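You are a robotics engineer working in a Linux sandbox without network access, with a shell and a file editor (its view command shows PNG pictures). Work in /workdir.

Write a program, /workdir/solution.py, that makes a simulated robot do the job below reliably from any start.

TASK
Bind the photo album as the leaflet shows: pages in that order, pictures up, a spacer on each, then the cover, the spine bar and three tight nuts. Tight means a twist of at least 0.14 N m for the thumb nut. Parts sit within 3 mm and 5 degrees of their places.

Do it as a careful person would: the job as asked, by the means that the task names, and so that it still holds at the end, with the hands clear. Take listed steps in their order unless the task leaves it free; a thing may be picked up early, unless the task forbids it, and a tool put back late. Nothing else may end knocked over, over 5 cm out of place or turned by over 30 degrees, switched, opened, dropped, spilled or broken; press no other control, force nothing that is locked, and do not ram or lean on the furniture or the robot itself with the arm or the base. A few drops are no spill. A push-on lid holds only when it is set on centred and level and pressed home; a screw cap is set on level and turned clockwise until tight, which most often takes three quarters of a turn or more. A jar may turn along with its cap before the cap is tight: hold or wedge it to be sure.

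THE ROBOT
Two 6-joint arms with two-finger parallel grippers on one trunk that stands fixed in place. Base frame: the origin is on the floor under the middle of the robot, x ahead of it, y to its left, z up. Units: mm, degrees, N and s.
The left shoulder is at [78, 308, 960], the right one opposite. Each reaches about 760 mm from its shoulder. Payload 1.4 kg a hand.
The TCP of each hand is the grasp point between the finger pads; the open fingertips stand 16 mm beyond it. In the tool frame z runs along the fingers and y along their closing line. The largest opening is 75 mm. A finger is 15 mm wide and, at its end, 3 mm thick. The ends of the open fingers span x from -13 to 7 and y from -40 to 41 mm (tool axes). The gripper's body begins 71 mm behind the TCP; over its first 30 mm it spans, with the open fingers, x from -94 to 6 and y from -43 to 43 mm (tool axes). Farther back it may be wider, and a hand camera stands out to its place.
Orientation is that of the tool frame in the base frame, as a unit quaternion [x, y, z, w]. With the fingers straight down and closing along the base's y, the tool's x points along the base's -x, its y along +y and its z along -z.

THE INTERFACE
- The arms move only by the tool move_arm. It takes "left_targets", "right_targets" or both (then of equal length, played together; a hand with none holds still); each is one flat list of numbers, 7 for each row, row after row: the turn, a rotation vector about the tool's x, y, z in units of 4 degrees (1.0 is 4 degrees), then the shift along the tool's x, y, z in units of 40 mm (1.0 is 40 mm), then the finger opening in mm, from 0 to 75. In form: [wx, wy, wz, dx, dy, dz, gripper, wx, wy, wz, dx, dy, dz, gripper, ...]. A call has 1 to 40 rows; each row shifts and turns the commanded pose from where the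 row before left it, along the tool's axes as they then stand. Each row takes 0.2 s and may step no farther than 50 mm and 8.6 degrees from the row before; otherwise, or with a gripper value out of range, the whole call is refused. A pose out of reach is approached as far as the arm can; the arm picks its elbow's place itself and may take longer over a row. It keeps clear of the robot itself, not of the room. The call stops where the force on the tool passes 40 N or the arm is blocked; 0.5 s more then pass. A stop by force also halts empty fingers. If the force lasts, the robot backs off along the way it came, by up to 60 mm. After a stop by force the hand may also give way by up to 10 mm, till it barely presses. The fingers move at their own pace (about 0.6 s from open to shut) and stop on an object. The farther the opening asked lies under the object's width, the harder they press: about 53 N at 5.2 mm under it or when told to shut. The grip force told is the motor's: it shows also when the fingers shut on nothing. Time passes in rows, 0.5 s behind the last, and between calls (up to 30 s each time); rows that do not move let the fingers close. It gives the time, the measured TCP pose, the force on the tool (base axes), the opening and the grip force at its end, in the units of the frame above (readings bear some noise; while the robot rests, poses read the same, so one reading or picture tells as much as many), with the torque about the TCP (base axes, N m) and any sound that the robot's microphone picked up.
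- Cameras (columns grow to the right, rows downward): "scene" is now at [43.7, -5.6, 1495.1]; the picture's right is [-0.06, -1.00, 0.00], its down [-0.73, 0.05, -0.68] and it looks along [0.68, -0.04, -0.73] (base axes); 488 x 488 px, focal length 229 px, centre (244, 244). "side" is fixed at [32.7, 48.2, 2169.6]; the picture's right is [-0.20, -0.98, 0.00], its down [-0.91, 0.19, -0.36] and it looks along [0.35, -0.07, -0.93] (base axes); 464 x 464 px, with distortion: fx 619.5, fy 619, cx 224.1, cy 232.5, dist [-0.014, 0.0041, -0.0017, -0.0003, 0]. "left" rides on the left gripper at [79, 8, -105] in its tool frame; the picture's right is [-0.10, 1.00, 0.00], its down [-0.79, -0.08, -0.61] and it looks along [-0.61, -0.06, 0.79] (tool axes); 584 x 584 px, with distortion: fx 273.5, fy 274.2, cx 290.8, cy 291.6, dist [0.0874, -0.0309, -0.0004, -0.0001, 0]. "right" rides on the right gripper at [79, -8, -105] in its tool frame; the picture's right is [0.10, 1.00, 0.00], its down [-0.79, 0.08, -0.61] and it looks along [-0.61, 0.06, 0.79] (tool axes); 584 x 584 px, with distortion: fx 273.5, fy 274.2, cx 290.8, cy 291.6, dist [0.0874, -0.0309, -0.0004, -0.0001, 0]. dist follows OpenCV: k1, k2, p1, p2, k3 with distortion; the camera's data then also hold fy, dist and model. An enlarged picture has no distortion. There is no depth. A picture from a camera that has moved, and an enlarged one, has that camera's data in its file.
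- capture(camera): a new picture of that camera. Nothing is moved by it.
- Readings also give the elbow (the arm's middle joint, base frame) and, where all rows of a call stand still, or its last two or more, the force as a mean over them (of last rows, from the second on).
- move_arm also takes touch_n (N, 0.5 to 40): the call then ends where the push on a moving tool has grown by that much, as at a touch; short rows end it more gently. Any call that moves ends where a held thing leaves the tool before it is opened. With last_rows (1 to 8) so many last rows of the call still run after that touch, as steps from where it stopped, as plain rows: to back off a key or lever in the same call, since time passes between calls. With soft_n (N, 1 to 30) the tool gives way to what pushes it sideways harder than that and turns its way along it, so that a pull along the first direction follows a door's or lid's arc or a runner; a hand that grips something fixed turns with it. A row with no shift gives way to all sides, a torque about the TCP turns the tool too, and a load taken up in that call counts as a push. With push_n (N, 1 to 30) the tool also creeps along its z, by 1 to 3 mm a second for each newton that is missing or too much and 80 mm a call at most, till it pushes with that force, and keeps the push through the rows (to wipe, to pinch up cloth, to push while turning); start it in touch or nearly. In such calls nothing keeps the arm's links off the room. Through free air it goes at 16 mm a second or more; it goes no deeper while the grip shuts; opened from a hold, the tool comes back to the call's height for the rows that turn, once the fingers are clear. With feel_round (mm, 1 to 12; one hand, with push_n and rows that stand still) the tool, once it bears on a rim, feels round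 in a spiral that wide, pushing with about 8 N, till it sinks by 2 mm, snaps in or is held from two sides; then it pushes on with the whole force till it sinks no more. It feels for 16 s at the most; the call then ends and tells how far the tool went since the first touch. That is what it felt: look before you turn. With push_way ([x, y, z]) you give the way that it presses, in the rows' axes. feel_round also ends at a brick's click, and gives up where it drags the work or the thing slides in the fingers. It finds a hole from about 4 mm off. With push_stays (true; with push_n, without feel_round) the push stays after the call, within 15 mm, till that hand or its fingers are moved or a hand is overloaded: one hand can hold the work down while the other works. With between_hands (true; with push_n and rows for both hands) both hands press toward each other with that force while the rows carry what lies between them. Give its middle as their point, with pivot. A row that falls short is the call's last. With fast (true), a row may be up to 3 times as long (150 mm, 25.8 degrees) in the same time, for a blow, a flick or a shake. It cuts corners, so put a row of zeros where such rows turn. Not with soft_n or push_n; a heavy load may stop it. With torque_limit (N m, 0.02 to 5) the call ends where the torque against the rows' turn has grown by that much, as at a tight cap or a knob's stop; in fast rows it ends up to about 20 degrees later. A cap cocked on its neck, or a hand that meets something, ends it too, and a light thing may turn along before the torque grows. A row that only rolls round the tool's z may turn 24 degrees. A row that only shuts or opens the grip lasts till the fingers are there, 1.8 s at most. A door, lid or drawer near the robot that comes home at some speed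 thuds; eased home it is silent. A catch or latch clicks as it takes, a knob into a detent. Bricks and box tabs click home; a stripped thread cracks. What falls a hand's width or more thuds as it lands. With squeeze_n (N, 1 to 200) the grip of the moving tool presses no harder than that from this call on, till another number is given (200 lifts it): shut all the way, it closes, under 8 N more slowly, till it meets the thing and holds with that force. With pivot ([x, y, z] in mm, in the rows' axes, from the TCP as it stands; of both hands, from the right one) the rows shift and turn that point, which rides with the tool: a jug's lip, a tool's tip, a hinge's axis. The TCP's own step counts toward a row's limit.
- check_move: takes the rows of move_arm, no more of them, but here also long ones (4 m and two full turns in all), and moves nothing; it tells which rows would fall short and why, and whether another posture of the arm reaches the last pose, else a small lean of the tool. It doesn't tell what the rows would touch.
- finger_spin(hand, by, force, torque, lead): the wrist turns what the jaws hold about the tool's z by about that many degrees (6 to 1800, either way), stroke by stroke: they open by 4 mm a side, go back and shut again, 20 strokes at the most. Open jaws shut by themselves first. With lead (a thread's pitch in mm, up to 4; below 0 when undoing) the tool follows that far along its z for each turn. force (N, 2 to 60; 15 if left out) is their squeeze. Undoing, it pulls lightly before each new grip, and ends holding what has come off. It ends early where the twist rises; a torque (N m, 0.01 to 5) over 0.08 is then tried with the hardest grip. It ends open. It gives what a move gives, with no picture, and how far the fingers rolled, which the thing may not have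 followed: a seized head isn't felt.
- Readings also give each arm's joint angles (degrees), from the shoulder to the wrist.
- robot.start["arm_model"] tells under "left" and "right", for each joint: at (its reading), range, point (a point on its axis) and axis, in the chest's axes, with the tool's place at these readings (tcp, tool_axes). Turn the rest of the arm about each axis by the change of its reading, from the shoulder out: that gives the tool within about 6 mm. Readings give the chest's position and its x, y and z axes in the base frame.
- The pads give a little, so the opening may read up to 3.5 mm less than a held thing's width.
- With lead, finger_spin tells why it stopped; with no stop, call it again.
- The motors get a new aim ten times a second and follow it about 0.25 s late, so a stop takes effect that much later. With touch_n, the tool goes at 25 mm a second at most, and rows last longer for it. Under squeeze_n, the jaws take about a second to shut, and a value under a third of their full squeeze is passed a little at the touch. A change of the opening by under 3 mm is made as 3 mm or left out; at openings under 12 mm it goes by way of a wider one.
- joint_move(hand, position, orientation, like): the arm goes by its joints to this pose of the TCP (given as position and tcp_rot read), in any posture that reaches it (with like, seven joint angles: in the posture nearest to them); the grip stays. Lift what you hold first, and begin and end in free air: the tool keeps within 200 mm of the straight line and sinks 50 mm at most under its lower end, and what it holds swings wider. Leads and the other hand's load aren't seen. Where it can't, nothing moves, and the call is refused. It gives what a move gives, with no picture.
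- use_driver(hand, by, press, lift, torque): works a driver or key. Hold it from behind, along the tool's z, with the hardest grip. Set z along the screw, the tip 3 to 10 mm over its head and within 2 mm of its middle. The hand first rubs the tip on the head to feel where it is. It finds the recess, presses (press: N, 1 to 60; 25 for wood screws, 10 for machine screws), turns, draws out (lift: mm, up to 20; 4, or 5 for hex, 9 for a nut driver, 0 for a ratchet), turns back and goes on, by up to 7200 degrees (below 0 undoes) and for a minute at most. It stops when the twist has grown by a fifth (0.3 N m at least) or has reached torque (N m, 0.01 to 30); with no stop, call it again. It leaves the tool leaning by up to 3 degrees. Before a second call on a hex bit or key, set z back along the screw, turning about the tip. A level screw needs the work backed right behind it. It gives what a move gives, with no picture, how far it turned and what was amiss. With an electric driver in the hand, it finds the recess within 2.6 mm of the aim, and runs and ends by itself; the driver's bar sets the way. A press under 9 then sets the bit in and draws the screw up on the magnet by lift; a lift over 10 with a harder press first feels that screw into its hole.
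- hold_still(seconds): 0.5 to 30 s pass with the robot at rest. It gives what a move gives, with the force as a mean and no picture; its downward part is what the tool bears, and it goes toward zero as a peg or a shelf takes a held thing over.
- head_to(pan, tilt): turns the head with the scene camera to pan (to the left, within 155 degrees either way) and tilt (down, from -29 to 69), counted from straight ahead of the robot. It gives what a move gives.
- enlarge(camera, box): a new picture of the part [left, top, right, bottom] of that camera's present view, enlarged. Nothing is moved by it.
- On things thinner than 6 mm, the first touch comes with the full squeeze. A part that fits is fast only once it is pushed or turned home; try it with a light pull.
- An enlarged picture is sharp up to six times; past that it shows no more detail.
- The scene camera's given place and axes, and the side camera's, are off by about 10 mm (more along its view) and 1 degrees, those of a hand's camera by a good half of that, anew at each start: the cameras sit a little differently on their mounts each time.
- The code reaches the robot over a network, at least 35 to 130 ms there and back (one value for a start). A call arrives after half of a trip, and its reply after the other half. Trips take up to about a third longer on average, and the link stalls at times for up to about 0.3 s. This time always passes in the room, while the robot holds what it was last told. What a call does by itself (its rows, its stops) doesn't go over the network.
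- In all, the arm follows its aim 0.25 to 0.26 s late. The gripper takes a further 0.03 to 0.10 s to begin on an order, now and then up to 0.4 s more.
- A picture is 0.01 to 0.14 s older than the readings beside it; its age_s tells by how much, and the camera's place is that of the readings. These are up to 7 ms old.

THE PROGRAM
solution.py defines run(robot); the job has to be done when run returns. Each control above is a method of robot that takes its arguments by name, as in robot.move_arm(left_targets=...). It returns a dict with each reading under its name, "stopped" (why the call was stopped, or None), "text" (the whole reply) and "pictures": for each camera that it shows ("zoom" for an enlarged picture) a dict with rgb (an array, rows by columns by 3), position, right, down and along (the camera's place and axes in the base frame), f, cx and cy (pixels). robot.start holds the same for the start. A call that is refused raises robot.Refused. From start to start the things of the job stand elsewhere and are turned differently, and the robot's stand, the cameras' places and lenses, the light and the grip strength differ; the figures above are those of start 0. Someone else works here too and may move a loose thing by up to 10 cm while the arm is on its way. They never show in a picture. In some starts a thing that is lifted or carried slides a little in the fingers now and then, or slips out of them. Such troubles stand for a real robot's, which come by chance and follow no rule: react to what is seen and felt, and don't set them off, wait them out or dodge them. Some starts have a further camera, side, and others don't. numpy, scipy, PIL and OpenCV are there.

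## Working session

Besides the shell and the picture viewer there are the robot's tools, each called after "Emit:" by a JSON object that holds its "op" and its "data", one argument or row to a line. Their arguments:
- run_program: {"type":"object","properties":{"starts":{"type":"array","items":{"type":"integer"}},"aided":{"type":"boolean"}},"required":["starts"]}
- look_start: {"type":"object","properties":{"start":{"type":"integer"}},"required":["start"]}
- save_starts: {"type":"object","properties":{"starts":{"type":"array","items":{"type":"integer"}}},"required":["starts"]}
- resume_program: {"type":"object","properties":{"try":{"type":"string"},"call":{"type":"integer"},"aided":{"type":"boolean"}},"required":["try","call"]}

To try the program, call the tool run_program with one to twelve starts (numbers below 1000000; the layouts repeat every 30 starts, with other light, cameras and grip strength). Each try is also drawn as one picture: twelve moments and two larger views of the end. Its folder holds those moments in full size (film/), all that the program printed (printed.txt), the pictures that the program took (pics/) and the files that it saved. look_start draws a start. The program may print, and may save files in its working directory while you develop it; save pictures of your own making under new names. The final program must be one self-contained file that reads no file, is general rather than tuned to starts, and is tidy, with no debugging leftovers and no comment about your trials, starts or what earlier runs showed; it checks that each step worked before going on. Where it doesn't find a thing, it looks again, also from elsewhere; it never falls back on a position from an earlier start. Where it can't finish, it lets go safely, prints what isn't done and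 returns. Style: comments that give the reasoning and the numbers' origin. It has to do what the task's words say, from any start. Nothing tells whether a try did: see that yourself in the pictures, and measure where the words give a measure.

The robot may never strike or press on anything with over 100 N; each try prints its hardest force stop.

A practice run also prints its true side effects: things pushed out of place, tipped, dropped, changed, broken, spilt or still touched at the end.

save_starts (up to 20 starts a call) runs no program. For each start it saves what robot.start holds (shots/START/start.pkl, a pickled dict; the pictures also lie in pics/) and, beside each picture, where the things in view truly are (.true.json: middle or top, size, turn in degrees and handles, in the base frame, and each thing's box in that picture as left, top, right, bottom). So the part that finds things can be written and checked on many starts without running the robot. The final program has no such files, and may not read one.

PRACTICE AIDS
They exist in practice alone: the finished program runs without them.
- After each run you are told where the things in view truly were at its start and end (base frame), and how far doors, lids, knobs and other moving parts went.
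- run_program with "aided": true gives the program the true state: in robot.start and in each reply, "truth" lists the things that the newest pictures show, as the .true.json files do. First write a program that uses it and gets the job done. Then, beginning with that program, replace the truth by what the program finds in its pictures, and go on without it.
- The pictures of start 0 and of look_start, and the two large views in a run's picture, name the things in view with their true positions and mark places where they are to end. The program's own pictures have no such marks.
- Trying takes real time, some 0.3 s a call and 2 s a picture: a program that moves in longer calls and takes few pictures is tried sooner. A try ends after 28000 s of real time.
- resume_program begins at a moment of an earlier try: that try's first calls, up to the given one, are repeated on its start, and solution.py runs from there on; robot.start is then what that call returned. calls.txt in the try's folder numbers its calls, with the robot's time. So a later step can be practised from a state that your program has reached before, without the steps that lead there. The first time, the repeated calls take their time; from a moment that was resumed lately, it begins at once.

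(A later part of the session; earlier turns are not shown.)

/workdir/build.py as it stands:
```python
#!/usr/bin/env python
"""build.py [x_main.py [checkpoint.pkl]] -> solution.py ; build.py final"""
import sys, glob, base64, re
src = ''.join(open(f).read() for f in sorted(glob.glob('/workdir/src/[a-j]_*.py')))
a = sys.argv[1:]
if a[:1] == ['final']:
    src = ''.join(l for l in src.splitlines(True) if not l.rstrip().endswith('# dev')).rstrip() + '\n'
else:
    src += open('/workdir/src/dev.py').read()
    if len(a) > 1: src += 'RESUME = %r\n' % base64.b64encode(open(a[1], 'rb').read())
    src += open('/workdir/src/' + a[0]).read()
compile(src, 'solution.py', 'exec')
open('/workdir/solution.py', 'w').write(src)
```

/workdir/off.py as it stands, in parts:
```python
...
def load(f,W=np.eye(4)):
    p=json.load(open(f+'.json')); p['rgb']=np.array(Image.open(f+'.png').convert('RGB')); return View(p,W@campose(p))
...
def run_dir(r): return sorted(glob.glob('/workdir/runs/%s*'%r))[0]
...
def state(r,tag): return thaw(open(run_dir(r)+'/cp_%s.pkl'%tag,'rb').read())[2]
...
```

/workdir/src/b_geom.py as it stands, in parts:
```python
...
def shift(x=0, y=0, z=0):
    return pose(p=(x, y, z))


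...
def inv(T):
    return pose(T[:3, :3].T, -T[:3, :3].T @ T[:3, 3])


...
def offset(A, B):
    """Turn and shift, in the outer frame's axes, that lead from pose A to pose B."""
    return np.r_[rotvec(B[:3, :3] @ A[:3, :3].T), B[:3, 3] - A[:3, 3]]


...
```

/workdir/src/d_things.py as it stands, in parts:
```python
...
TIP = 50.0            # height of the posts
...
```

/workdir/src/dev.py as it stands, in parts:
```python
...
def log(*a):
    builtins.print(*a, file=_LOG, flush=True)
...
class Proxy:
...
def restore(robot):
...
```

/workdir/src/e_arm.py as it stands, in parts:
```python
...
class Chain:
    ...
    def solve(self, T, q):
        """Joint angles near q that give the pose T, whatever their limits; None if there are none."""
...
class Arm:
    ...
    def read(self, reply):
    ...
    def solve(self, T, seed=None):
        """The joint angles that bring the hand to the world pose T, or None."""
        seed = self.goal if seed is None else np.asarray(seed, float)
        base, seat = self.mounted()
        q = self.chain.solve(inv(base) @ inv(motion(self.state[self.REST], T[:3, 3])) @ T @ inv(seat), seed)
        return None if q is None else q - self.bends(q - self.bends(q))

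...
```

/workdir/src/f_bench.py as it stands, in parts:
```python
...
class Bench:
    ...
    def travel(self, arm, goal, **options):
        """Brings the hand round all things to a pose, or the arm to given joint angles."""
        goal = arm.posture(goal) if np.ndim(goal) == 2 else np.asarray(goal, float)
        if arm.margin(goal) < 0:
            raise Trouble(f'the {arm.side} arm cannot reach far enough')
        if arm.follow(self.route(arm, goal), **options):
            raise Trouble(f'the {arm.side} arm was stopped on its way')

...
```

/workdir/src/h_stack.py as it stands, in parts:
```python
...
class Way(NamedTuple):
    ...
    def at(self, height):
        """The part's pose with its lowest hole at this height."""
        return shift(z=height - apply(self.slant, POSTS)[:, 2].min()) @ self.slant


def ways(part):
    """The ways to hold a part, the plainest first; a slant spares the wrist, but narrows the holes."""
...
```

Emit:
{"op": "run_program", "data": {
  "starts": [6],
  "aided": true
}}

```text
start 6: the program ran to its end; ended at 929 s after 778 calls; force stops 0; side effects: album red is still touched; picture: runs/021_start6/film.png
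truly, at the start (base frame, mm): purple album page middle [470.0, -245.0, 824.0], turned 90.0 degrees; spacer strip middle [480.0, 173.0, 756.0], turned -90.0 degrees; blue album page middle [470.0, -347.0, 824.0], turned 90.0 degrees; spacer strip middle [480.0, 217.0, 756.0], turned -90.0 degrees; green album page middle [470.0, -177.0, 824.0], turned 90.0 degrees; spacer strip middle [480.0, 261.0, 756.0], turned -90.0 degrees; yellow album page middle [470.0, -313.0, 824.0], turned 90.0 degrees; spacer strip middle [480.0, 305.0, 756.0], turned -90.0 degrees; orange album page middle [470.0, -381.0, 824.0], turned 90.0 degrees; spacer strip middle [480.0, 349.0, 756.0], turned -90.0 degrees; red album page middle [470.0, -211.0, 824.0], turned 90.0 degrees; spacer strip middle [480.0, 393.0, 756.0], turned -90.0 degrees; album front cover middle [470.0, -280.0, 818.0], turned 90.0 degrees; spine bar middle [480.0, 437.0, 758.0], turned -90.0 degrees; thumb nut middle [328.0, 101.0, 747.0], turned 76.0 degrees; thumb nut middle [384.0, 3.0, 747.0], turned 29.0 degrees
truly, at the end (base frame, mm): purple album page middle [478.0, 11.0, 782.0], turned 180.0 degrees; spacer strip middle [543.0, 10.0, 783.0], turned 180.0 degrees; blue album page middle [478.0, 11.0, 787.0], turned -180.0 degrees; spacer strip middle [544.0, 11.0, 788.0], turned 180.0 degrees; green album page middle [478.0, 11.0, 792.0], turned -180.0 degrees; spacer strip middle [543.0, 11.0, 793.0], turned -179.0 degrees; yellow album page middle [478.0, 11.0, 797.0], turned -180.0 degrees; spacer strip middle [544.0, 11.0, 798.0], turned -180.0 degrees; orange album page middle [478.0, 11.0, 802.0], turned -180.0 degrees; spacer strip middle [544.0, 10.0, 803.0], turned 180.0 degrees; red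 album page middle [478.0, 9.0, 847.0], turned -179.0 degrees; spacer strip middle [480.0, 393.0, 756.0], turned -90.0 degrees; album front cover middle [470.0, -280.0, 818.0], turned 90.0 degrees; spine bar middle [480.0, 437.0, 758.0], turned -90.0 degrees; thumb nut middle [328.0, 101.0, 747.0], turned 76.0 degrees; thumb nut middle [384.0, 3.0, 747.0], turned 29.0 degrees
```

```bash
cd /workdir; ./lg | grep -v '^  fix\|^  locate' | cut -c1-150
```

```text
/workdir/runs/021_start6

jig [0.57, 0.65, 0.64, 0.56, 0.53] 0.75
[('page', array([4.72, 4.3 , 3.81], dtype=float32)), ('page', array([4.  , 4.2 , 4.47], dtype=float32)), ('page', array([4.8 , 4.65, 3.91], dtype=floa
leaflet 0.93 [106.17  42.5  -36.13] 5 [3 1 5 2 0 4] [0.04 0.06 0.07 0.04 0.11 0.13] [1.4  1.45 1.85 0.93 0.93 1.13]
mount left 0.8 [-0.16  0.16  0.09 -3.94  4.9   4.9 ] #34
[  0.36  -0.37   0.23  12.66  -4.41 -10.24  -0.08   0.71  -0.13   2.81  -1.32  -0.05   0.01   0.42   0.46   0.11   0.08  -0.06   0.02   0.19  -0.06   
mount right 0.76 [-0.03 -0.21  0.42  5.75  5.24 -2.21] #38
[ -0.7   -0.2    0.12  17.52  -7.15 -12.76   0.06   0.36  -0.29   4.43   0.89  -0.59  -0.02   0.47   0.6    0.11  -0.28   0.05  -0.11   0.06   0.16   
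CHECKPOINT ready call 44 real 73
way page [-35.   77.    2.5] -168 [2. 0. 0.] 8
at grasp [ 0.04 -0.05  0.04  0.03  0.37  0.36] [6.  1.3 1.1]
shut 4.3 58.9 [ 0.03 -0.28  0.08  0.98 -0.2   0.31] [0.4 0.1 1.2]
lifted 4.3 [2.8 0.  0.4]
at grasp [ 0.14  0.11  0.26  0.97 -0.04 -0.24] [-3.9  1.   1.2]
shut 4.3 59.1 [ 0.08  0.14  0.32  0.8   0.02 -0.54] [ 0.3 -1.   1. ]
high holes [-0.56  5.15 72.2  -0.95  5.11 74.48 -1.33  5.06 76.76] F [-2.5 -0.2  0.1] q [  6.  59. 104. -71.  19.  84.] open 4.3
hover holes [-0.77  0.53 51.65 -0.73  0.5  53.48 -0.68  0.47 55.3 ] F [1.9 0.1 0.2] q [  6.  64. 102. -74.  20.  85.] open 4.3
hover holes [-1.45  0.39 51.43 -1.36  0.35 53.49 -1.28  0.32 55.56] F [ 0.3  0.4 -0.7] q [  6.  64. 102. -73.  20.  84.] open 4.3
hover holes [ 0.85  0.12 55.47  0.89  0.09 57.31  0.92  0.06 59.16] F [-1.3  0.1  0.8] q [  6.  64. 102. -74.  20.  85.] open 4.3
hover holes [-0.73  0.37 52.15 -0.66  0.34 54.11 -0.59  0.31 56.08] F [ 0.7 -0.4  0.6] q [  6.  64. 102. -73.  20.  84.] open 4.3
seen holes [ 2.98 -0.46 50.84  3.37 -0.48 52.48  3.75 -0.51 54.12] F [-0.5  1.1  2.7] q [  7.  65. 100. -75.  20.  84.] open 4.3
hover holes [-0.54 -0.06 51.82 -0.67 -0.1  53.85 -0.81 -0.14 55.88] F [ 0.7 -0.4  0.5] q [  6.  63. 103. -73.  20.  84.] open 4.3
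hover holes [ 1.62 -0.22 55.2   1.6  -0.25 57.15  1.58 -0.28 59.11] F [-1.7  0.7  1.4] q [  7.  63. 102. -73.  20.  84.] open 4.3
hover holes [ 1.9  -0.32 55.31  1.91 -0.35 57.3   1.92 -0.38 59.28] F [ 1.   0.4 -0.2] q [  7.  63. 102. -73.  20.  84.] open 4.3
hover holes [ 0.71  0.08 54.41  0.5   0.05 56.27  0.28  0.02 58.12] F [-0.3 -0.4  0.1] q [  6.  63. 102. -74.  20.  85.] open 4.3
seen holes [ 3.39 -0.61 51.    3.52 -0.63 52.58  3.66 -0.66 54.17] F [-1.5  0.1  3.2] q [  6.  65. 100. -75.  20.  84.] open 4.3
hover holes [ 0.42  0.07 51.22  0.41  0.03 53.32  0.4  -0.01 55.43] F [-1.8  0.8  1. ] q [  6.  63. 102. -72.  20.  84.] open 4.3
seen holes [-0.8   0.09 39.34 -0.78  0.05 41.44 -0.76  0.01 43.55] F [-1.2  0.   0.6] q [  6.  66. 101. -74.  20.  84.] open 4.3
low 16 holes [-0.57  0.13 18.02 -0.55  0.09 20.14 -0.54  0.06 22.26] F [-2.1  0.7  1.3] q [  6.  70.  99. -75.  20.  84.] open 4.3
placed page 0.5931472918895766
CHECKPOINT p1 call 156 real 277
way spacer [  0. -24.  11.] -90 [  0.   0. 180.] 8
at grasp [ 0.11  0.35 -0.16 -0.16 -0.53 -0.39] [-1.9  1.9 -0.4]
shut 21.1 15.4 [ 0.41  0.21 -0.14  0.01 -0.95 -0.2 ] [0.4 1.3 0.3]
lifted 21.1 [ 4.6 -0.8 -2.8]
high holes [  -1.87  115.88   71.44   -1.51   -0.12   71.67   -1.16 -116.11   71.9 ] F [-5.4  2.1 -0.8] q [ 25.  56.  49.  55.  60. -61.] open 21.1
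hover holes [  -1.28  116.     54.89   -1.14   -0.     54.6    -1.   -116.     54.31] F [-2.8  1.  -0.6] q [ 25.  59.  48.  54.  60. -61.] open 21.1
hover holes [   0.02  116.14   52.21   -0.04    0.14   52.12   -0.09 -115.86   52.02] F [ 1.4 -0.5  0.8] q [ 24.  59.  48.  54.  59. -62.] open 21.1
seen holes [   0.24  115.14   44.22    0.02   -0.86   44.14   -0.2  -116.85   44.06] F [0.6 0.4 0.6] q [ 25.  59.  50.  52.  59. -62.] open 21.1
low 13 holes [  -0.01  114.53   14.65   -0.37   -1.47   14.49   -0.73 -117.46   14.32] F [ 1.3 -0.4  1.9] q [ 25.  61.  53.  47.  59. -62.] open 21.1
placed spacer 0.4488003873011434
CHECKPOINT p2 call 196 real 351
way page [-35.   77.    2.5] -168 [2. 0. 0.] 8
at grasp [ 0.01  0.1  -0.26 -0.64  0.17  0.72] [-2.8  0.2  0.2]
shut 4.3 59.9 [-0.07  0.05 -0.09 -0.49  0.04  0.77] [-1.6 -0.1 -0.2]
lifted 4.3 [5.9 0.7 3.9]
at grasp [-0.08 -0.33 -0.05 -0.11 -0.01  0.73] [-1.8  0.2 -3.4]
shut 4.3 58.6 [ 0.   -0.18 -0.2  -1.09 -1.23 -0.7 ] [0.  0.8 0.2]
high holes [-1.09  2.11 70.43 -1.28  2.08 72.18 -1.46  2.06 73.94] F [-1.6 -0.1  0.3] q [  6.  60. 105. -73.  19.  85.] open 4.3
hover holes [ 0.88  0.79 53.24  0.47  0.76 55.02  0.05  0.73 56.8 ] F [-1.2  0.4  1.4] q [  7.  63. 103. -75.  20.  85.] open 4.3
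hover holes [ 0.83  0.19 53.56  0.65  0.16 55.47  0.47  0.13 57.38] F [-0.7  0.   0.8] q [  6.  63. 103. -73.  20.  84.] open 4.3
hover holes [-0.77 -0.03 52.34 -0.77 -0.07 54.37 -0.77 -0.11 56.41] F [1.  0.4 0.1] q [  7.  63. 103. -73.  20.  84.] open 4.3
hover holes [ 0.57  0.05 52.77  0.52  0.02 54.72  0.46 -0.02 56.67] F [-1.1  0.7  0.1] q [  6.  63. 103. -73.  20.  84.] open 4.3
seen holes [ 0.44  0.02 41.21  0.41 -0.02 43.2   0.38 -0.05 45.19] F [-1.4  0.4  1.8] q [  6.  66. 102. -74.  20.  84.] open 4.3
low 14 holes [ 0.63  0.36 15.08  0.46  0.32 17.1   0.3   0.29 19.12] F [-2.   0.3  0.7] q [  7.  71.  99. -76.  20.  84.] open 4.3
placed page 0.5334388678861898
CHECKPOINT p3 call 262 real 469
way spacer [  0. -24.  11.] -90 [  0.   0. 180.] 8
at grasp [-0.34  0.04  0.12  0.24 -0.1   0.  ] [-0.1  0.   1.8]
shut 21.4 10.1 [-0.53  0.11 -0.09 -0.68 -0.28 -0.9 ] [-1.6  0.   0.3]
lifted 21.4 [ 0.2 -0.4 -1.4]
high holes [  -0.78  115.1    73.78   -0.54   -0.89   74.3    -0.31 -116.89   74.82] F [-4.7  1.3 -1. ] q [ 24.  58.  45.  58.  59. -61.] open 21.4
hover holes [  -2.29  116.81   52.83   -2.33    0.81   52.43   -2.37 -115.19   52.02] F [-3.5  1.4 -1.5] q [ 24.  61.  45.  57.  59. -62.] open 21.4
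hover holes [   0.72  115.63   49.89    0.67   -0.37   50.05    0.62 -116.37   50.2 ] F [ 2.2 -0.5 -0.1] q [ 24.  61.  46.  56.  58. -62.] open 21.4
hover holes [  -1.7   116.19   51.31   -1.46    0.19   51.3    -1.23 -115.81   51.28] F [ 0.4 -0.7 -0.6] q [ 24.  60.  46.  56.  58. -61.] open 21.4
hover holes [  -1.04  117.02   52.6    -1.3     1.03   52.3    -1.56 -114.97   52.  ] F [ 3.  -1.2 -0.5] q [ 24.  61.  45.  57.  59. -62.] open 21.4
seen holes [  -0.04  116.85   42.03   -0.29    0.85   42.17   -0.53 -115.15   42.31] F [ 2.6 -2.   0.5] q [ 24.  61.  47.  55.  59. -62.] open 21.4
low 19 holes [   0.33  116.81   22.24    0.24    0.81   22.22    0.15 -115.19   22.21] F [-1.5  0.9  0.8] q [ 24.  62.  50.  51.  59. -62.] open 21.4
placed spacer 0.3871057723896599
CHECKPOINT p4 call 316 real 560
way page [-35.   77.    2.5] -168 [2. 0. 0.] 8
at grasp [-0.25  0.03 -0.33  0.24 -1.11  1.49] [ 5.8  1.1 -0.5]
shut 4.3 59.6 [-0.18  0.08 -0.19  0.24 -0.76  1.29] [-2.2 -0.4 -0.4]
lifted 4.3 [1.6 0.3 0.1]
at grasp [-0.13  0.21 -0.28 -1.08 -0.21 -0.04] [ 0.4 -0.4  1.1]
shut 4.3 59.5 [-0.12  0.25 -0.39 -1.19 -0.5  -0.44] [0.1 0.5 0.7]
high holes [-1.61  0.06 72.21 -1.55  0.01 74.47 -1.48 -0.03 76.73] F [-1.8  0.6  1.3] q [  6.  59. 104. -70.  19.  83.] open 4.3
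hover holes [ 2.16 -0.35 56.97  2.23 -0.38 58.82  2.29 -0.41 60.67] F [ 1.2 -0.1 -0.4] q [  6.  63. 102. -74.  19.  84.] open 4.3
hover holes [ 1.28  0.03 53.06  1.2  -0.   55.11  1.13 -0.04 57.16] F [-0.5 -0.5 -0.3] q [  6.  63. 102. -73.  19.  84.] open 4.3
hover holes [-0.42  0.07 53.03 -0.44  0.04 54.98 -0.46  0.01 56.93] F [-0.1  0.  -0.4] q [  6.  63. 102. -73.  19.  84.] open 4.3
seen holes [-0.36 -0.08 39.06 -0.02 -0.12 41.1   0.31 -0.15 43.14] F [-1.6  0.7  1.1] q [  6.  66. 101. -74.  19.  83.] open 4.3
low 18 holes [-0.05  0.05 18.67  0.27  0.01 20.71  0.6  -0.03 22.76] F [-1.5 -0.5  0.9] q [  6.  70.  98. -75.  19.  83.] open 4.3
placed page 0.5039374347825913
CHECKPOINT p5 call 385 real 676
way spacer [  0. -24.  11.] -90 [  0.   0. 180.] 8
at grasp [-0.32  0.01 -0.43 -0.09 -1.22 -0.29] [-5.1  0.2  2.8]
shut 21.4 12.0 [-0.31 -0.28 -0.43  1.96 -0.91  0.99] [-0.4 -0.1  1. ]
lifted 21.4 [ 3.4 -0.9 -3.4]
high holes [  -0.8   111.91   72.72   -0.9    -4.09   73.34   -0.99 -120.08   73.96] F [-4.2  2.  -1.3] q [ 25.  58.  45.  57.  59. -61.] open 21.4
hover holes [  -0.67  115.54   46.27   -0.8    -0.46   46.22   -0.94 -116.46   46.16] F [ 3.1 -2.1  0.2] q [ 24.  60.  47.  55.  59. -61.] open 21.4
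hover holes [   2.06  115.18   56.26    0.88   -0.8    55.8    -0.31 -116.79   55.35] F [-4.5  2.  -1.2] q [ 24.  60.  45.  57.  59. -61.] open 21.4
hover holes [  -3.59  114.93   50.85   -2.59   -1.06   50.54   -1.6  -117.05   50.24] F [ 5.6 -2.3  0.3] q [ 24.  58.  50.  53.  58. -60.] open 21.4
hover holes [   0.43  115.53   54.29    0.5    -0.47   54.37    0.57 -116.47   54.44] F [-1.   0.3  0.7] q [ 24.  59.  47.  55.  58. -61.] open 21.4
seen holes [  -0.39  115.73   40.86   -0.34   -0.27   40.86   -0.3  -116.27   40.85] F [ 2.1 -1.1  0. ] q [ 24.  59.  50.  52.  58. -61.] open 21.4
low 21 holes [  -0.83  116.67   21.55   -0.77    0.67   21.76   -0.71 -115.33   21.96] F [ 8.3 -2.7 -0.3] q [ 23.  60.  52.  49.  57. -61.] open 21.4
placed spacer 0.4404566320777798
CHECKPOINT p6 call 443 real 761
way page [-35.   77.    2.5] -168 [2. 0. 0.] 8
at grasp [ 0.04  0.23 -0.07 -1.38 -0.07 -1.17] [-2.7 -0.5 -0.5]
shut 4.3 59.3 [-0.06  0.19 -0.01 -1.04 -0.33 -0.38] [-2.2 -0.1 -0.7]
lifted 4.3 [1.1 0.  1.2]
at grasp [-0.03  0.09  0.02 -0.75 -0.07 -0.42] [-0.9 -0.9  1.2]
shut 4.3 59.1 [-0.01 -0.12  0.17 -0.29  0.58 -1.16] [ 0.1 -0.2  0.9]
high holes [ 0.8   2.09 71.54  0.09  2.06 73.36 -0.63  2.03 75.17] F [-0.8 -0.1  0.8] q [  6.  60. 104. -73.  20.  85.] open 4.3
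hover holes [-0.29  0.31 52.01 -0.43  0.27 54.07 -0.58  0.24 56.12] F [0.5 0.3 0.4] q [  6.  63. 102. -73.  20.  84.] open 4.3
seen holes [ 0.26  0.44 40.81  0.25  0.4  42.89  0.25  0.37 44.97] F [-1.2  0.1  0.4] q [  6.  66. 101. -74.  20.  84.] open 4.3
low 24 holes [ 0.52  0.68 26.65  0.33  0.64 28.74  0.14  0.6  30.82] F [-2.  -0.9  1. ] q [  6.  68. 100. -75.  20.  84.] open 4.3
placed page 0.622884096333775
CHECKPOINT p7 call 493 real 850
way spacer [  0. -24.  11.] -90 [  0.   0. 180.] 5.9
at grasp [-0.09 -0.01  0.03 -0.62  0.95 -0.09] [-1.1 -1.1  3.1]
shut 21.4 11.7 [-0.15 -0.23  0.12 -1.07  0.87 -0.66] [-1.1 -0.2  1.2]
lifted 21.4 [-1.3 -1.3 -2.6]
high holes [   0.35  116.77   72.3     0.51    0.77   73.03    0.67 -115.22   73.76] F [-2.9  1.9 -0.6] q [ 24.  57.  47.  56.  59. -61.] open 21.4
hover holes [  -3.21  117.57   51.49   -3.2     1.57   50.91   -3.19 -114.43   50.33] F [-3.2  1.2 -0.2] q [ 24.  59.  48.  56.  59. -61.] open 21.4
hover holes [  -0.75  115.54   53.84   -0.85   -0.46   53.71   -0.96 -116.46   53.59] F [ 0.2  0.  -0.4] q [ 24.  59.  47.  56.  59. -61.] open 21.4
hover holes [  -1.9   116.96   50.37   -1.99    0.96   50.13   -2.08 -115.04   49.88] F [-2.   0.8 -0.6] q [ 24.  59.  48.  55.  59. -62.] open 21.4
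hover holes [  -0.79  116.94   49.29   -0.57    0.94   49.22   -0.36 -115.06   49.16] F [-0.3 -0.3  0. ] q [ 24.  60.  47.  55.  59. -61.] open 21.4
seen holes [  -0.93  116.71   37.31   -0.61    0.72   37.15   -0.3  -115.28   36.98] F [ 3.5 -1.2  1.1] q [ 24.  60.  50.  52.  59. -61.] open 21.4
low 27 holes [  -1.43  117.2    27.23   -1.2     1.2    27.     -0.97 -114.8    26.76] F [-9.   4.1 -0.1] q [ 24.  60.  51.  51.  59. -61.] open 21.4
placed spacer 0.5834288100926018
CHECKPOINT p8 call 547 real 945
way page [-35.   77.    2.5] -162 [3.  4.  0.1] 8
at grasp [ 0.05 -0.16  0.22  0.22 -0.61 -0.13] [-5.6  0.3  0.1]
shut 4.3 59.1 [ 0.04 -0.19  0.3   0.76 -0.7  -0.24] [-2.9 -0.7  0.3]
lifted 4.3 [-1.4 -0.9 -2.5]
at grasp [-0.   -0.03 -0.01  0.21 -0.34 -0.59] [-2.3  1.9  0.2]
shut 4.3 58.9 [ 0.03 -0.14 -0.33 -0.3  -1.08 -0.5 ] [-1.7  1.1 -0.4]
high holes [-1.72  2.28 73.21 -2.    2.21 76.08 -2.27  2.14 78.95] F [-1.3  0.2  1.5] q [  6.  56. 110. -70.  26.  85.] open 4.3
hover holes [-0.27  0.94 52.85 -0.36  0.87 55.75 -0.44  0.79 58.65] F [ 0.7 -0.2  0.9] q [  7.  59. 108. -72.  26.  85.] open 4.3
hover holes [-0.1   0.17 52.96 -0.14  0.09 55.98 -0.18  0.01 59.  ] F [-0.9 -0.6  0.2] q [  7.  59. 108. -71.  26.  84.] open 4.3
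seen holes [-0.31  0.64 36.55 -0.05  0.56 39.62  0.21  0.47 42.68] F [-1.1  1.1  1.5] q [  7.  62. 107. -72.  26.  84.] open 4.3
low 24 holes [-0.04  0.78 25.27  0.13  0.69 28.35  0.29  0.61 31.43] F [-4.7  1.   5.3] q [  7.  65. 106. -74.  26.  84.] open 4.3
placed page 0.48208046931206155
CHECKPOINT p9 call 602 real 1056
way spacer [  0. -24.  11.] -90 [  0.   0. 180.] 2.3
at grasp [-0.    0.2  -0.06  0.37 -0.11  0.07] [-0.7 -0.1 -2.2]
shut 21.4 10.2 [ 0.22  0.21 -0.23  0.73  0.4  -0.09] [-1.4 -0.4  0.1]
lifted 21.4 [-3.6 -1.2 -1.7]
high holes [  -0.64  115.63   72.8    -0.97   -0.36   73.68   -1.3  -116.35   74.56] F [-4.6  1.3 -0.3] q [ 24.  56.  49.  55.  59. -62.] open 21.4
hover holes [   1.45  114.97   55.82    1.65   -1.03   56.11    1.86 -117.03   56.4 ] F [-2.4  1.6 -0.7] q [ 24.  60.  46.  56.  59. -61.] open 21.4
hover holes [   0.28  117.02   52.15    0.45    1.02   52.06    0.62 -114.98   51.97] F [-0.2 -0.5  0.8] q [ 24.  60.  46.  56.  59. -61.] open 21.4
hover holes [  -1.24  116.19   54.37   -1.38    0.19   54.21   -1.52 -115.81   54.06] F [-1.1 -0.3 -0.5] q [ 24.  60.  45.  57.  59. -62.] open 21.4
hover holes [  -1.49  117.46   49.4    -1.4     1.46   49.31   -1.31 -114.54   49.23] F [ 3.  -0.4 -0.4] q [ 24.  60.  46.  56.  60. -61.] open 21.4
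seen holes [  -1.09  116.92   43.98   -0.93    0.92   43.67   -0.78 -115.07   43.36] F [-1.6  1.5  0.9] q [ 24.  60.  47.  55.  60. -61.] open 21.4
low 31 holes [  -0.21  116.06   32.29   -0.16    0.06   31.98   -0.12 -115.94   31.67] F [-0.1 -0.3  0.6] q [ 24.  62.  47.  54.  59. -61.] open 21.4
placed spacer 0.6235524881467471
CHECKPOINT p10 call 656 real 1155
way page [-35.   77.    2.5] -156 [3.5  6.   0.18] 8
at grasp [-0.01 -0.02 -0.07  0.22  0.26  0.47] [-0.5 -1.8 -1.5]
shut 4.3 59.1 [-0.07 -0.36 -0.07  1.55  0.16  0.95] [-0.5 -1.3  0. ]
lifted 4.3 [1.8 0.3 1.9]
at grasp [ 0.16  0.01  0.12  0.74 -0.3   0.16] [ 3.3 -0.9 -1.5]
shut 4.3 58.2 [ 0.17  0.29  0.34  1.88  1.14 -0.9 ] [-1.2 -0.3  0.1]
high holes [-1.88  1.11 65.48 -1.78  0.93 69.98 -1.68  0.76 74.47] F [-2.2  0.2  0.4] q [  7.  53. 115. -68.  33.  83.] open 4.3
hover holes [ 0.51  0.68 53.23  0.45  0.57 56.77  0.4   0.46 60.32] F [ 1.  -0.2  0.5] q [  7.  57. 113. -73.  33.  85.] open 4.3
seen holes [ 3.57 -0.45 50.5   3.5  -0.52 53.36  3.42 -0.59 56.21] F [-1.2  1.   2.1] q [  7.  59. 112. -76.  33.  86.] open 4.3
hover holes [ 0.41 -0.5  55.06  0.78 -0.61 58.62  1.15 -0.72 62.18] F [-1.5 -0.5  1. ] q [  7.  56. 113. -71.  33.  85.] open 4.3
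hover holes [ 1.47 -0.16 52.99  1.3  -0.29 56.79  1.13 -0.41 60.59] F [-0.6 -0.5  0.1] q [  7.  56. 113. -72.  33.  85.] open 4.3
hover holes [ 0.03  0.3  53.32 -0.03  0.19 56.91 -0.08  0.08 60.49] F [-0.6  0.1 -0.8] q [  7.  56. 113. -72.  33.  85.] open 4.3
seen holes [ 4.01 -0.96 50.31  4.18 -1.02 53.13  4.34 -1.09 55.96] F [-0.9  0.1  2.5] q [  7.  60. 111. -76.  33.  86.] open 4.3
hover holes [-1.19  0.3  51.76 -1.14  0.19 55.4  -1.09  0.07 59.04] F [1.  0.1 0.2] q [  7.  56. 113. -72.  33.  85.] open 4.3
hover holes [ 0.66 -0.15 54.24  0.66 -0.26 57.86  0.65 -0.37 61.48] F [ 0.   0.5 -0.1] q [  7.  56. 113. -72.  33.  85.] open 4.3
seen holes [ 2.59 -1.63 50.39  2.77 -1.7  53.38  2.95 -1.78 56.37] F [-1.1  0.6  1.7] q [  7.  59. 112. -76.  33.  85.] open 4.3
hover holes [-0.22  0.67 52.44 -0.34  0.56 56.01 -0.45  0.45 59.59] F [-0.5 -0.3  0.1] q [  7.  56. 113. -72.  33.  85.] open 4.3
seen holes [-0.63 -0.12 40.8  -0.48 -0.22 44.21 -0.32 -0.32 47.61] F [-0.9 -0.2  2. ] q [  7.  59. 112. -74.  33.  85.] open 4.3
hover holes [-0.55  0.25 52.5  -0.39  0.14 56.09 -0.23  0.02 59.67] F [-2.1  0.2  0.7] q [  7.  57. 113. -73.  33.  85.] open 4.3
seen holes [12.97  1.01 49.85  8.51  0.74 53.3   4.05  0.46 56.74] F [-1.7  0.   2.6] q [  7.  59. 112. -76.  33.  85.] open 4.3
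Traceback (most recent call last):
  File "solution.py", line 1311, in run
    stack(bench, part)
    ~~~~~^^^^^^^^^^^^^
  File "solution.py", line 1247, in stack
    thread(bench, part, way)
    ~~~~~~^^^^^^^^^^^^^^^^^^
  File "solution.py", line 1217, in thread
    raise Trouble(f'the {part.name} does not go on the posts')
<run_path>.Trouble: the page does not go on the posts
```

```bash
cd /workdir; cat > src/x4.py <<'EOF'
def run(robot):
    robot = Proxy(robot)
    try:
        bench, order = restore(robot)
        arm = bench.left; rng = np.random.default_rng(1); data = []
        for name, part in (('spacer', order[1]), ('page', order[0])):
            way = ways(part)[0]
            bench.travel(arm, way.at(TIP + 60) @ way.grip)
            aim = arm.aim; home = aim.copy(); rec = []
            def row(d, n=1):
                nonlocal aim
                new = shift(*d) @ aim
                D = inv(aim) @ new
                arm.read(robot.move_arm(left_targets=[0., 0., 0., *map(float, D[:3, 3] / 40 / n), 75.] * n))
                aim = new
                rec.append((n, aim.copy(), arm.reading.copy(), arm.q.copy(), arm.force.copy(), arm.torque.copy()))
            for k in range(25): row(rng.normal(size=3) * 0.002)
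            for k in range(25): row(rng.normal(size=3) * 0.1)
            for size in (1.5, 4):
                for k in range(40): row(home[:3, 3] + rng.normal(size=3) * size - aim[:3, 3])
            for k in range(6):
                row((0, 0, 15))
                for j in range(5): row((0, 0, -3))
            data.append((name, rec))
            arm.aim = aim
        open('rows.pkl', 'wb').write(pickle.dumps(data))
    except Exception:
        log(traceback.format_exc())
EOF
python build.py x4.py runs/021_start6/cp_ready.pkl
```

```text
(no output)
```

Emit:
{"op": "resume_program", "data": {
  "try": "021_start6",
  "call": 44,
  "aided": true
}}

```text
start 6: the program ran to its end; ended at 353 s after 334 calls; force stops 0; side effects: none; picture: runs/022_start6/film.png
truly, at the start (base frame, mm): purple album page middle [470.0, -245.0, 824.0], turned 90.0 degrees; spacer strip middle [480.0, 173.0, 756.0], turned -90.0 degrees; blue album page middle [470.0, -347.0, 824.0], turned 90.0 degrees; spacer strip middle [480.0, 217.0, 756.0], turned -90.0 degrees; green album page middle [470.0, -177.0, 824.0], turned 90.0 degrees; spacer strip middle [480.0, 261.0, 756.0], turned -90.0 degrees; yellow album page middle [470.0, -313.0, 824.0], turned 90.0 degrees; spacer strip middle [480.0, 305.0, 756.0], turned -90.0 degrees; orange album page middle [470.0, -381.0, 824.0], turned 90.0 degrees; spacer strip middle [480.0, 349.0, 756.0], turned -90.0 degrees; red album page middle [470.0, -211.0, 824.0], turned 90.0 degrees; spacer strip middle [480.0, 393.0, 756.0], turned -90.0 degrees; album front cover middle [470.0, -280.0, 818.0], turned 90.0 degrees; spine bar middle [480.0, 437.0, 758.0], turned -90.0 degrees; thumb nut middle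 [328.0, 101.0, 747.0], turned 76.0 degrees; thumb nut middle [384.0, 3.0, 747.0], turned 29.0 degrees
truly, at the end (base frame, mm): purple album page middle [470.0, -245.0, 824.0], turned 90.0 degrees; spacer strip middle [480.0, 173.0, 756.0], turned -90.0 degrees; blue album page middle [470.0, -347.0, 824.0], turned 90.0 degrees; spacer strip middle [480.0, 217.0, 756.0], turned -90.0 degrees; green album page middle [470.0, -177.0, 824.0], turned 90.0 degrees; spacer strip middle [480.0, 261.0, 756.0], turned -90.0 degrees; yellow album page middle [470.0, -313.0, 824.0], turned 90.0 degrees; spacer strip middle [480.0, 305.0, 756.0], turned -90.0 degrees; orange album page middle [470.0, -381.0, 824.0], turned 90.0 degrees; spacer strip middle [480.0, 349.0, 756.0], turned -90.0 degrees; red album page middle [470.0, -211.0, 824.0], turned 90.0 degrees; spacer strip middle [480.0, 393.0, 756.0], turned -90.0 degrees; album front cover middle [470.0, -280.0, 818.0], turned 90.0 degrees; spine bar middle [480.0, 437.0, 758.0], turned -90.0 degrees; thumb nut middle [328.0, 101.0, 747.0], turned 76.0 degrees; thumb nut middle [384.0, 3.0, 747.0], turned 29.0 degrees
```

```bash
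cd /workdir; ./lg; cat > t.py <<'EOF'
exec(open('/workdir/off.py').read())
bench, order = state('021','ready'); ch=bench.left.chain
data=pickle.load(open(run_dir('022')+'/rows.pkl','rb'))
for name,rec in data:
    Q=np.array([r[3] for r in rec]); C=np.array([ch.solve(r[1],r[3]) for r in rec])
    E=np.array([offset(r[1],r[2]) for r in rec])
    print(name,Q[0])
    for k in [*range(0,50,4),*range(50,66),*range(130,148)]:
        print(k,'dc',(C[k]-C[k-1]).round(2),'dq',(Q[k]-Q[k-1]).round(2),'e',E[k].round(1))
EOF
python t.py
```

```text
/workdir/runs/022_start6
Traceback (most recent call last):
  File "/workdir/t.py", line 5, in <module>
    Q=np.array([r[3] for r in rec]); C=np.array([ch.solve(r[1],r[3]) for r in rec])
                                       ~~~~~~~~^^^^^^^^^^^^^^^^^^^^^^^^^^^^^^^^^^^^
ValueError: setting an array element with a sequence. The requested array has an inhomogeneous shape after 1 dimensions. The detected shape was (166,) + inhomogeneous part.
```

```bash
cd /workdir; cat > t.py <<'EOF'
exec(open('/workdir/off.py').read())
bench, order = state('021','ready'); ch=bench.left.chain
data=pickle.load(open(run_dir('022')+'/rows.pkl','rb'))
for name,rec in data:
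    E=np.array([offset(r[1],r[2]) for r in rec])
    print(name,rec[0][3])
    for k in [*range(0,50,4),*range(50,62),*range(130,144)]:
        print(k,'d',(rec[k][1]-rec[k-1][1])[:3,3].round(1),'dr',(rec[k][2]-rec[k-1][2])[:3,3].round(1),'dq',(rec[k][3]-rec[k-1][3]).round(2),'e',E[k].round(1))
EOF
python t.py
```

```text
spacer [ 24.48  59.74  33.62  66.5   59.4  -61.  ]
0 d [-4.6 -2.3  3. ] dr [-0.7 -5.1  9.7] dq [ 0.6  -0.27 -1.56  0.72  0.4   0.71] e [ 0.1 -0.3  0.4  1.2 -1.   1.6]
4 d [-0. -0. -0.] dr [0. 0. 0.] dq [0. 0. 0. 0. 0. 0.] e [ 0.1 -0.3  0.4  1.3 -1.   1.6]
8 d [-0. -0. -0.] dr [0. 0. 0.] dq [0. 0. 0. 0. 0. 0.] e [ 0.1 -0.3  0.4  1.3 -1.1  1.6]
12 d [-0. -0.  0.] dr [ 0.  -0.1  0.1] dq [ 0.01 -0.01 -0.01 -0.   -0.    0.  ] e [ 0.1 -0.3  0.4  1.3 -1.2  1.7]
16 d [0. 0. 0.] dr [0.1 0.  0. ] dq [-0.    0.   -0.01 -0.01  0.   -0.  ] e [ 0.1 -0.3  0.4  1.4 -1.2  1.7]
20 d [ 0.  0. -0.] dr [ 0.  -0.1  0. ] dq [ 0.01  0.   -0.   -0.01 -0.    0.  ] e [ 0.1 -0.3  0.4  1.4 -1.2  1.7]
24 d [-0.  0.  0.] dr [0. 0. 0.] dq [0. 0. 0. 0. 0. 0.] e [ 0.  -0.4  0.4  1.4 -1.3  1.7]
28 d [ 0.1  0.1 -0.1] dr [-0.7  0.9 -2.6] dq [-0.05  0.06  0.4  -0.07  0.01 -0.07] e [ 0.5  0.4  0.4  0.1  0.7 -1.7]
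32 d [-0.   0.  -0.1] dr [0. 0. 0.] dq [0. 0. 0. 0. 0. 0.] e [ 0.4  0.4  0.3  0.2  0.9 -1.4]
36 d [ 0.2 -0.  -0.1] dr [-0.1  0.  -0.4] dq [ 0.    0.06 -0.02  0.   -0.   -0.  ] e [ 0.3  0.3  0.3 -0.5  0.4 -2.6]
40 d [ 0.2 -0.2 -0.2] dr [-0.7 -1.1 -0.4] dq [ 0.13 -0.01  0.11 -0.07  0.02  0.01] e [ 0.5  0.4  0.2 -1.4 -0.4 -2.8]
44 d [-0.  0. -0.] dr [0.  0.1 0. ] dq [-0.03  0.    0.    0.   -0.07 -0.01] e [ 0.3  0.3  0.3 -0.1  0.4 -2.5]
48 d [ 0.1 -0.  -0. ] dr [0. 0. 0.] dq [ 0.   -0.03  0.03 -0.01  0.01 -0.  ] e [ 0.3  0.3  0.3 -0.3  0.6 -2.2]
50 d [ 0.6 -0.7 -0.3] dr [ 1.  -1.1  3.4] dq [ 0.05 -0.13 -0.41  0.    0.01  0.01] e [ 0.2 -0.2  0.3  0.1  0.1  1.6]
51 d [-2.6  0.3  4. ] dr [-2.  -0.2 -1.7] dq [ 0.13 -0.08  0.41  0.1   0.09 -0.  ] e [ 0.4  0.2  0.2  0.7 -0.4 -4.1]
52 d [-0.4  0.8 -5.6] dr [-1.4  1.5 -4.2] dq [-0.1  -0.98  2.77 -1.57 -0.08 -0.01] e [ 0.3  0.3  0.3 -0.3  0.3 -2.7]
53 d [1.8 1.1 2.9] dr [ 2.6 -0.3  7.8] dq [-0.08 -0.07 -1.43  0.61  0.01 -0.  ] e [ 0.  -0.5  0.4  0.5 -1.1  2.3]
54 d [-0.9 -1.   1.4] dr [-0.2 -0.4  1.4] dq [ 0.04  0.13 -0.57  0.43 -0.   -0.  ] e [ 0.1 -0.5  0.3  1.3 -0.5  2.3]
55 d [ 1.9  2.6 -0.7] dr [ 0.7  1.7 -0.3] dq [-0.19  0.18 -0.31  0.3  -0.04 -0.2 ] e [ 0.  -0.4  0.2  0.  -1.4  2.7]
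56 d [-1.9 -3.1 -0.4] dr [-1.8 -1.3 -4.6] dq [ 0.19  0.19  0.59 -0.31  0.    0.11] e [ 0.2  0.1  0.2  0.1  0.4 -1.5]
57 d [1.1 0.1 0.4] dr [1.9 0.9 3.6] dq [-0.15 -0.04 -0.65  0.22  0.02  0.01] e [ 0.  -0.4  0.4  1.   1.2  1.8]
58 d [-2.7  1.3 -1.1] dr [-4.7  0.6 -7.5] dq [ 0.13 -1.09  3.59 -1.62 -0.01  0.01] e [ 0.4  0.5  0.3 -1.1  0.5 -4.6]
59 d [ 0.7 -0.3  2.8] dr [ 3.8 -0.8 11. ] dq [-0.08  0.02 -2.22  0.93 -0.   -0.03] e [-0.1 -0.7  0.2  2.  -0.   3.6]
60 d [ 2.5 -0.7 -3.4] dr [ 0.8 -1.  -5.5] dq [ 0.07  1.13 -1.    0.28  0.02  0.  ] e [ 0.1 -0.3  0.2  0.3 -0.3  1.4]
61 d [ 3.6  1.1 -0.3] dr [3.3 0.2 0.4] dq [-0.16  1.61 -3.15  1.47 -0.01 -0.18] e [ 0.1 -0.5  0.3  0.  -1.2  2.1]
130 d [ 0.  0. 15.] dr [ 0.6  0.6 12.7] dq [-0.08  2.09 -6.99  4.93 -0.01 -0.11] e [-0.1 -0.4  0.2 -1.1 -1.3 -0.2]
131 d [ 0.  0. -3.] dr [-1.2 -0.2 -2.4] dq [ 0.05  0.23  0.01  0.19 -0.03  0.03] e [-0.1  0.   0.3 -2.3 -1.5  0.4]
132 d [ 0.  0. -3.] dr [-1.3  1.  -9.6] dq [-0.02  0.1   1.81 -0.99  0.03 -0.03] e [ 0.4  0.8  0.2 -3.6 -0.5 -6.2]
133 d [ 0.  0. -3.] dr [-0.2  0.5  0.4] dq [-0.04 -1.34  2.61 -1.65 -0.01 -0.07] e [ 0.2  0.4  0.2 -3.8  0.  -2.8]
134 d [ 0.  0. -3.] dr [ 0.2  0.1 -4.7] dq [-0.01 -0.11  1.25 -0.97  0.02 -0.01] e [ 0.3  0.5  0.3 -3.6  0.1 -4.5]
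135 d [ 0.  0. -3.] dr [ 0.3  0.7 -3.8] dq [-0.08 -0.31  1.45 -1.08 -0.02 -0.03] e [ 0.3  0.7  0.2 -3.3  0.8 -5.3]
136 d [ 0.  0. 15.] dr [ 0.6 -0.6 22.3] dq [ 0.03  0.07 -5.    3.72  0.    0.01] e [-0.2 -0.4  0.2 -2.7  0.2  2. ]
137 d [ 0.  0. -3.] dr [ 1.7 -0.6 -2.7] dq [-0.01  0.72 -0.74 -0.01  0.01 -0.08] e [-0.2 -0.6  0.2 -1.  -0.4  2.3]
138 d [ 0.  0. -3.] dr [-2.2  0.9 -8.6] dq [ 0.01  0.35  1.03 -0.29  0.01  0.08] e [ 0.3  0.4  0.3 -3.2  0.5 -3.3]
139 d [ 0.  0. -3.] dr [-0.4  0.  -4.5] dq [ 0.03 -0.47  1.91 -1.3   0.   -0.  ] e [ 0.3  0.5  0.2 -3.6  0.5 -4.8]
140 d [ 0.  0. -3.] dr [ 0.7 -0.1 -2. ] dq [-0.03 -0.17  0.86 -0.8  -0.02  0.01] e [ 0.3  0.5  0.2 -2.9  0.4 -3.8]
141 d [ 0.  0. -3.] dr [ 0.6  0.2 -2.3] dq [-0.03 -0.25  1.01 -0.83  0.02 -0.09] e [ 0.3  0.4  0.3 -2.3  0.6 -3.1]
142 d [ 0.  0. 15.] dr [ 1.5 -0.6 21.7] dq [-0.    0.66 -5.99  4.05  0.    0.01] e [-0.2 -0.8  0.3 -0.8  0.   3.6]
143 d [ 0.  0. -3.] dr [-0.7  0.3 -4.4] dq [ 0.    0.41  0.09  0.07 -0.01 -0.02] e [-0.1 -0.3  0.2 -1.5  0.3  2.2]
page [  6.89  49.28 117.09 -76.51  32.2   86.49]
0 d [8.8 1.1 8.6] dr [11.7  1.5  9. ] dq [-0.38 -0.63 -2.51  2.81 -0.09 -0.07] e [ 0.2 -0.4  0.2 -0.8  1.   0.8]
4 d [-0.  0. -0.] dr [ 0.   0.  -0.1] dq [-0.    0.01  0.    0.    0.   -0.  ] e [ 0.2 -0.4  0.2 -0.9  1.   0.7]
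8 d [-0.  0.  0.] dr [0. 0. 0.] dq [0. 0. 0. 0. 0. 0.] e [ 0.3 -0.3  0.1 -1.1  0.9  0.6]
12 d [ 0. -0.  0.] dr [0. 0. 0.] dq [0. 0. 0. 0. 0. 0.] e [ 0.3 -0.3  0.1 -1.2  0.9  0.5]
16 d [-0. -0. -0.] dr [ 0.   0.  -0.1] dq [-0.    0.01  0.    0.    0.   -0.  ] e [ 0.3 -0.3  0.1 -1.3  0.9  0.4]
20 d [ 0. -0.  0.] dr [-0.1 -0.1 -0.1] dq [ 0.01  0.01  0.01 -0.   -0.   -0.  ] e [ 0.3 -0.3  0.1 -1.4  0.8  0.3]
24 d [ 0.  0. -0.] dr [0. 0. 0.] dq [0. 0. 0. 0. 0. 0.] e [ 0.2 -0.2  0.1 -1.4  0.7  0.3]
28 d [0.  0.1 0. ] dr [0.1 0.3 0.2] dq [-0.03 -0.02  0.01 -0.01  0.02  0.01] e [ 0.2 -0.2  0.2 -1.4  0.8  0.5]
32 d [ 0.1  0.1 -0. ] dr [ 0.  -0.1 -0.1] dq [ 0.01  0.01 -0.    0.    0.01 -0.  ] e [ 0.2 -0.2  0.2 -1.5  1.   0.3]
36 d [ 0.   0.  -0.1] dr [-0.1 -0.1  0.1] dq [ 0.01  0.01  0.   -0.09 -0.02 -0.  ] e [ 0.2 -0.3  0.2 -1.6  0.9  0.7]
40 d [-0.1 -0.1  0.2] dr [0. 0. 0.] dq [0. 0. 0. 0. 0. 0.] e [ 0.2 -0.2  0.2 -1.6  1.4  0.6]
44 d [-0.2  0.2  0.2] dr [0. 0. 0.] dq [0. 0. 0. 0. 0. 0.] e [ 0.2 -0.2  0.2 -1.3  1.2  0.2]
48 d [ 0.  -0.1  0.1] dr [-0.1 -1.1  0.2] dq [ 0.14 -0.01 -0.04  0.01  0.06  0.01] e [ 0.2 -0.2  0.1 -1.9  0.  -0.2]
50 d [ 0.3  1.  -1.6] dr [-0.1  1.  -0.2] dq [-0.13  0.04  0.01 -0.03 -0.13 -0.  ] e [ 0.2 -0.2  0.1 -2.3  0.4  0.9]
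51 d [ 1.1 -1.6  3.1] dr [ 0.  -1.5  0.4] dq [ 0.2  -0.07 -0.09  0.21  0.12 -0.02] e [ 0.3 -0.2  0.1 -3.4  0.5 -1.8]
52 d [-0.4 -1.5 -1.5] dr [ 0.1 -0.2 -0.4] dq [ 0.03  0.09 -0.01 -0.1   0.08  0.01] e [ 0.3 -0.2  0.1 -2.8  1.8 -0.7]
53 d [ 1.1 -0.1 -1. ] dr [1.5 0.  0.7] dq [-0.03  0.13 -0.42  0.01 -0.08  0.  ] e [ 0.2 -0.5  0.  -2.5  1.9  1. ]
54 d [-3.  -0.5  2.3] dr [-1.2 -0.4 -0.8] dq [ 0.06 -0.08  0.33  0.01  0.12  0.02] e [ 0.2 -0.2  0.2 -0.7  2.  -2.1]
55 d [ 3.1  3.4 -1.1] dr [0.7 1.8 0.1] dq [-0.24  0.04 -0.13  0.07 -0.23 -0.01] e [ 0.2 -0.2  0.1 -3.1  0.4 -0.9]
56 d [-2.  -0.8 -1.5] dr [ 0.  -0.8  0.4] dq [ 0.11 -0.01 -0.02 -0.11  0.1  -0.01] e [ 0.1 -0.4  0.1 -1.1  0.4  1. ]
57 d [1.4 1.2 2.5] dr [0.1 1.1 0. ] dq [-0.14 -0.05 -0.02  0.22 -0.13  0.  ] e [ 0.2 -0.2  0.1 -2.4  0.3 -1.5]
58 d [-2.1 -1.5 -1.6] dr [-0.4 -1.2 -0.3] dq [ 0.14  0.03  0.06 -0.08  0.06 -0.01] e [ 0.3 -0.2  0.1 -0.6  0.5 -0.2]
59 d [ 3.5  0.2 -2.6] dr [ 0.8  0.4 -0.8] dq [-0.05  0.27 -0.28 -0.02 -0.03  0.01] e [ 0.2 -0.2  0.1 -3.3  0.8  1.6]
60 d [-2.1  2.6  3.9] dr [-0.1  1.3  0.1] dq [-0.17 -0.11  0.17  0.02 -0.1   0.02] e [ 0.2 -0.1  0.1 -1.3 -0.5 -2.1]
61 d [ 0.7 -2.8 -4. ] dr [-1.  -2.2 -0.8] dq [ 0.3   0.14  0.01 -0.2   0.09 -0.01] e [ 0.2 -0.2 -0.2 -3.1  0.1  1. ]
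130 d [ 0.  0. 15.] dr [-0.6 -0.1 15. ] dq [ 0.02 -2.96  0.87  1.8   0.02  0.01] e [ 0.3 -0.2  0.1 -3.   1.3 -1.7]
131 d [ 0.  0. -3.] dr [ 0.   0.1 -0.5] dq [-0.01  0.1  -0.01 -0.1   0.    0.  ] e [ 0.3 -0.2  0.1 -3.   1.4  0.8]
132 d [ 0.  0. -3.] dr [-0.6 -0.2 -3.7] dq [ 0.05  0.61 -0.02 -0.42  0.   -0.02] e [ 0.2 -0.1 -0.  -3.6  1.2  0.1]
133 d [ 0.  0. -3.] dr [ 0.1 -0.1 -3. ] dq [ 0.01  0.59 -0.18 -0.29  0.01  0.04] e [ 0.2  0.1  0.1 -3.5  1.1  0.1]
134 d [ 0.  0. -3.] dr [-0.6 -0.9 -2.6] dq [ 0.13  0.53 -0.08 -0.5   0.04 -0.01] e [ 0.2  0.  -0.2 -4.1  0.2  0.5]
135 d [ 0.  0. -3.] dr [ 0.   0.5 -2.8] dq [-0.07  0.5  -0.03 -0.39  0.01 -0.  ] e [ 0.3  0.1 -0.1 -4.1  0.7  0.7]
136 d [ 0.  0. 15.] dr [ 1.   0.5 11.1] dq [-0.08 -2.1   0.29  1.59 -0.06 -0.01] e [ 0.2 -0.2  0.  -3.1  1.2 -3.2]
137 d [ 0.  0. -3.] dr [-0.2 -0.1 -0.4] dq [ 0.03  0.03  0.03 -0.    0.03 -0.01] e [ 0.2 -0.2 -0.2 -3.3  1.1 -0.6]
138 d [ 0.  0. -3.] dr [ 0.   0.6 -1.1] dq [-0.09  0.29  0.01 -0.47 -0.03  0.02] e [ 0.3 -0.2  0.1 -3.3  1.7  1.3]
139 d [ 0.  0. -3.] dr [-0.1 -0.5 -2.9] dq [ 0.07  0.49 -0.13 -0.11  0.01  0.01] e [ 0.2  0.  -0.  -3.4  1.2  1.4]
140 d [ 0.  0. -3.] dr [-0.2  0.  -3.7] dq [ 0.02  0.72 -0.15 -0.5   0.03  0.  ] e [ 0.2  0.1 -0.1 -3.6  1.2  0.7]
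141 d [ 0.  0. -3.] dr [-0.6 -0.1 -3. ] dq [ 0.02  0.56 -0.01 -0.53  0.01 -0.02] e [ 0.2  0.  -0.  -4.2  1.1  0.7]
142 d [ 0.  0. 15.] dr [ 2.  -0.2 11.7] dq [-0.02 -2.12 -0.03  2.01 -0.08  0.01] e [ 0.2 -0.1 -0.1 -2.2  0.9 -2.6]
143 d [ 0.  0. -3.] dr [ 0.2  0.8 -0.6] dq [-0.1   0.12  0.01 -0.2  -0.01 -0.01] e [ 0.2 -0.1 -0.  -2.   1.7 -0.2]
```

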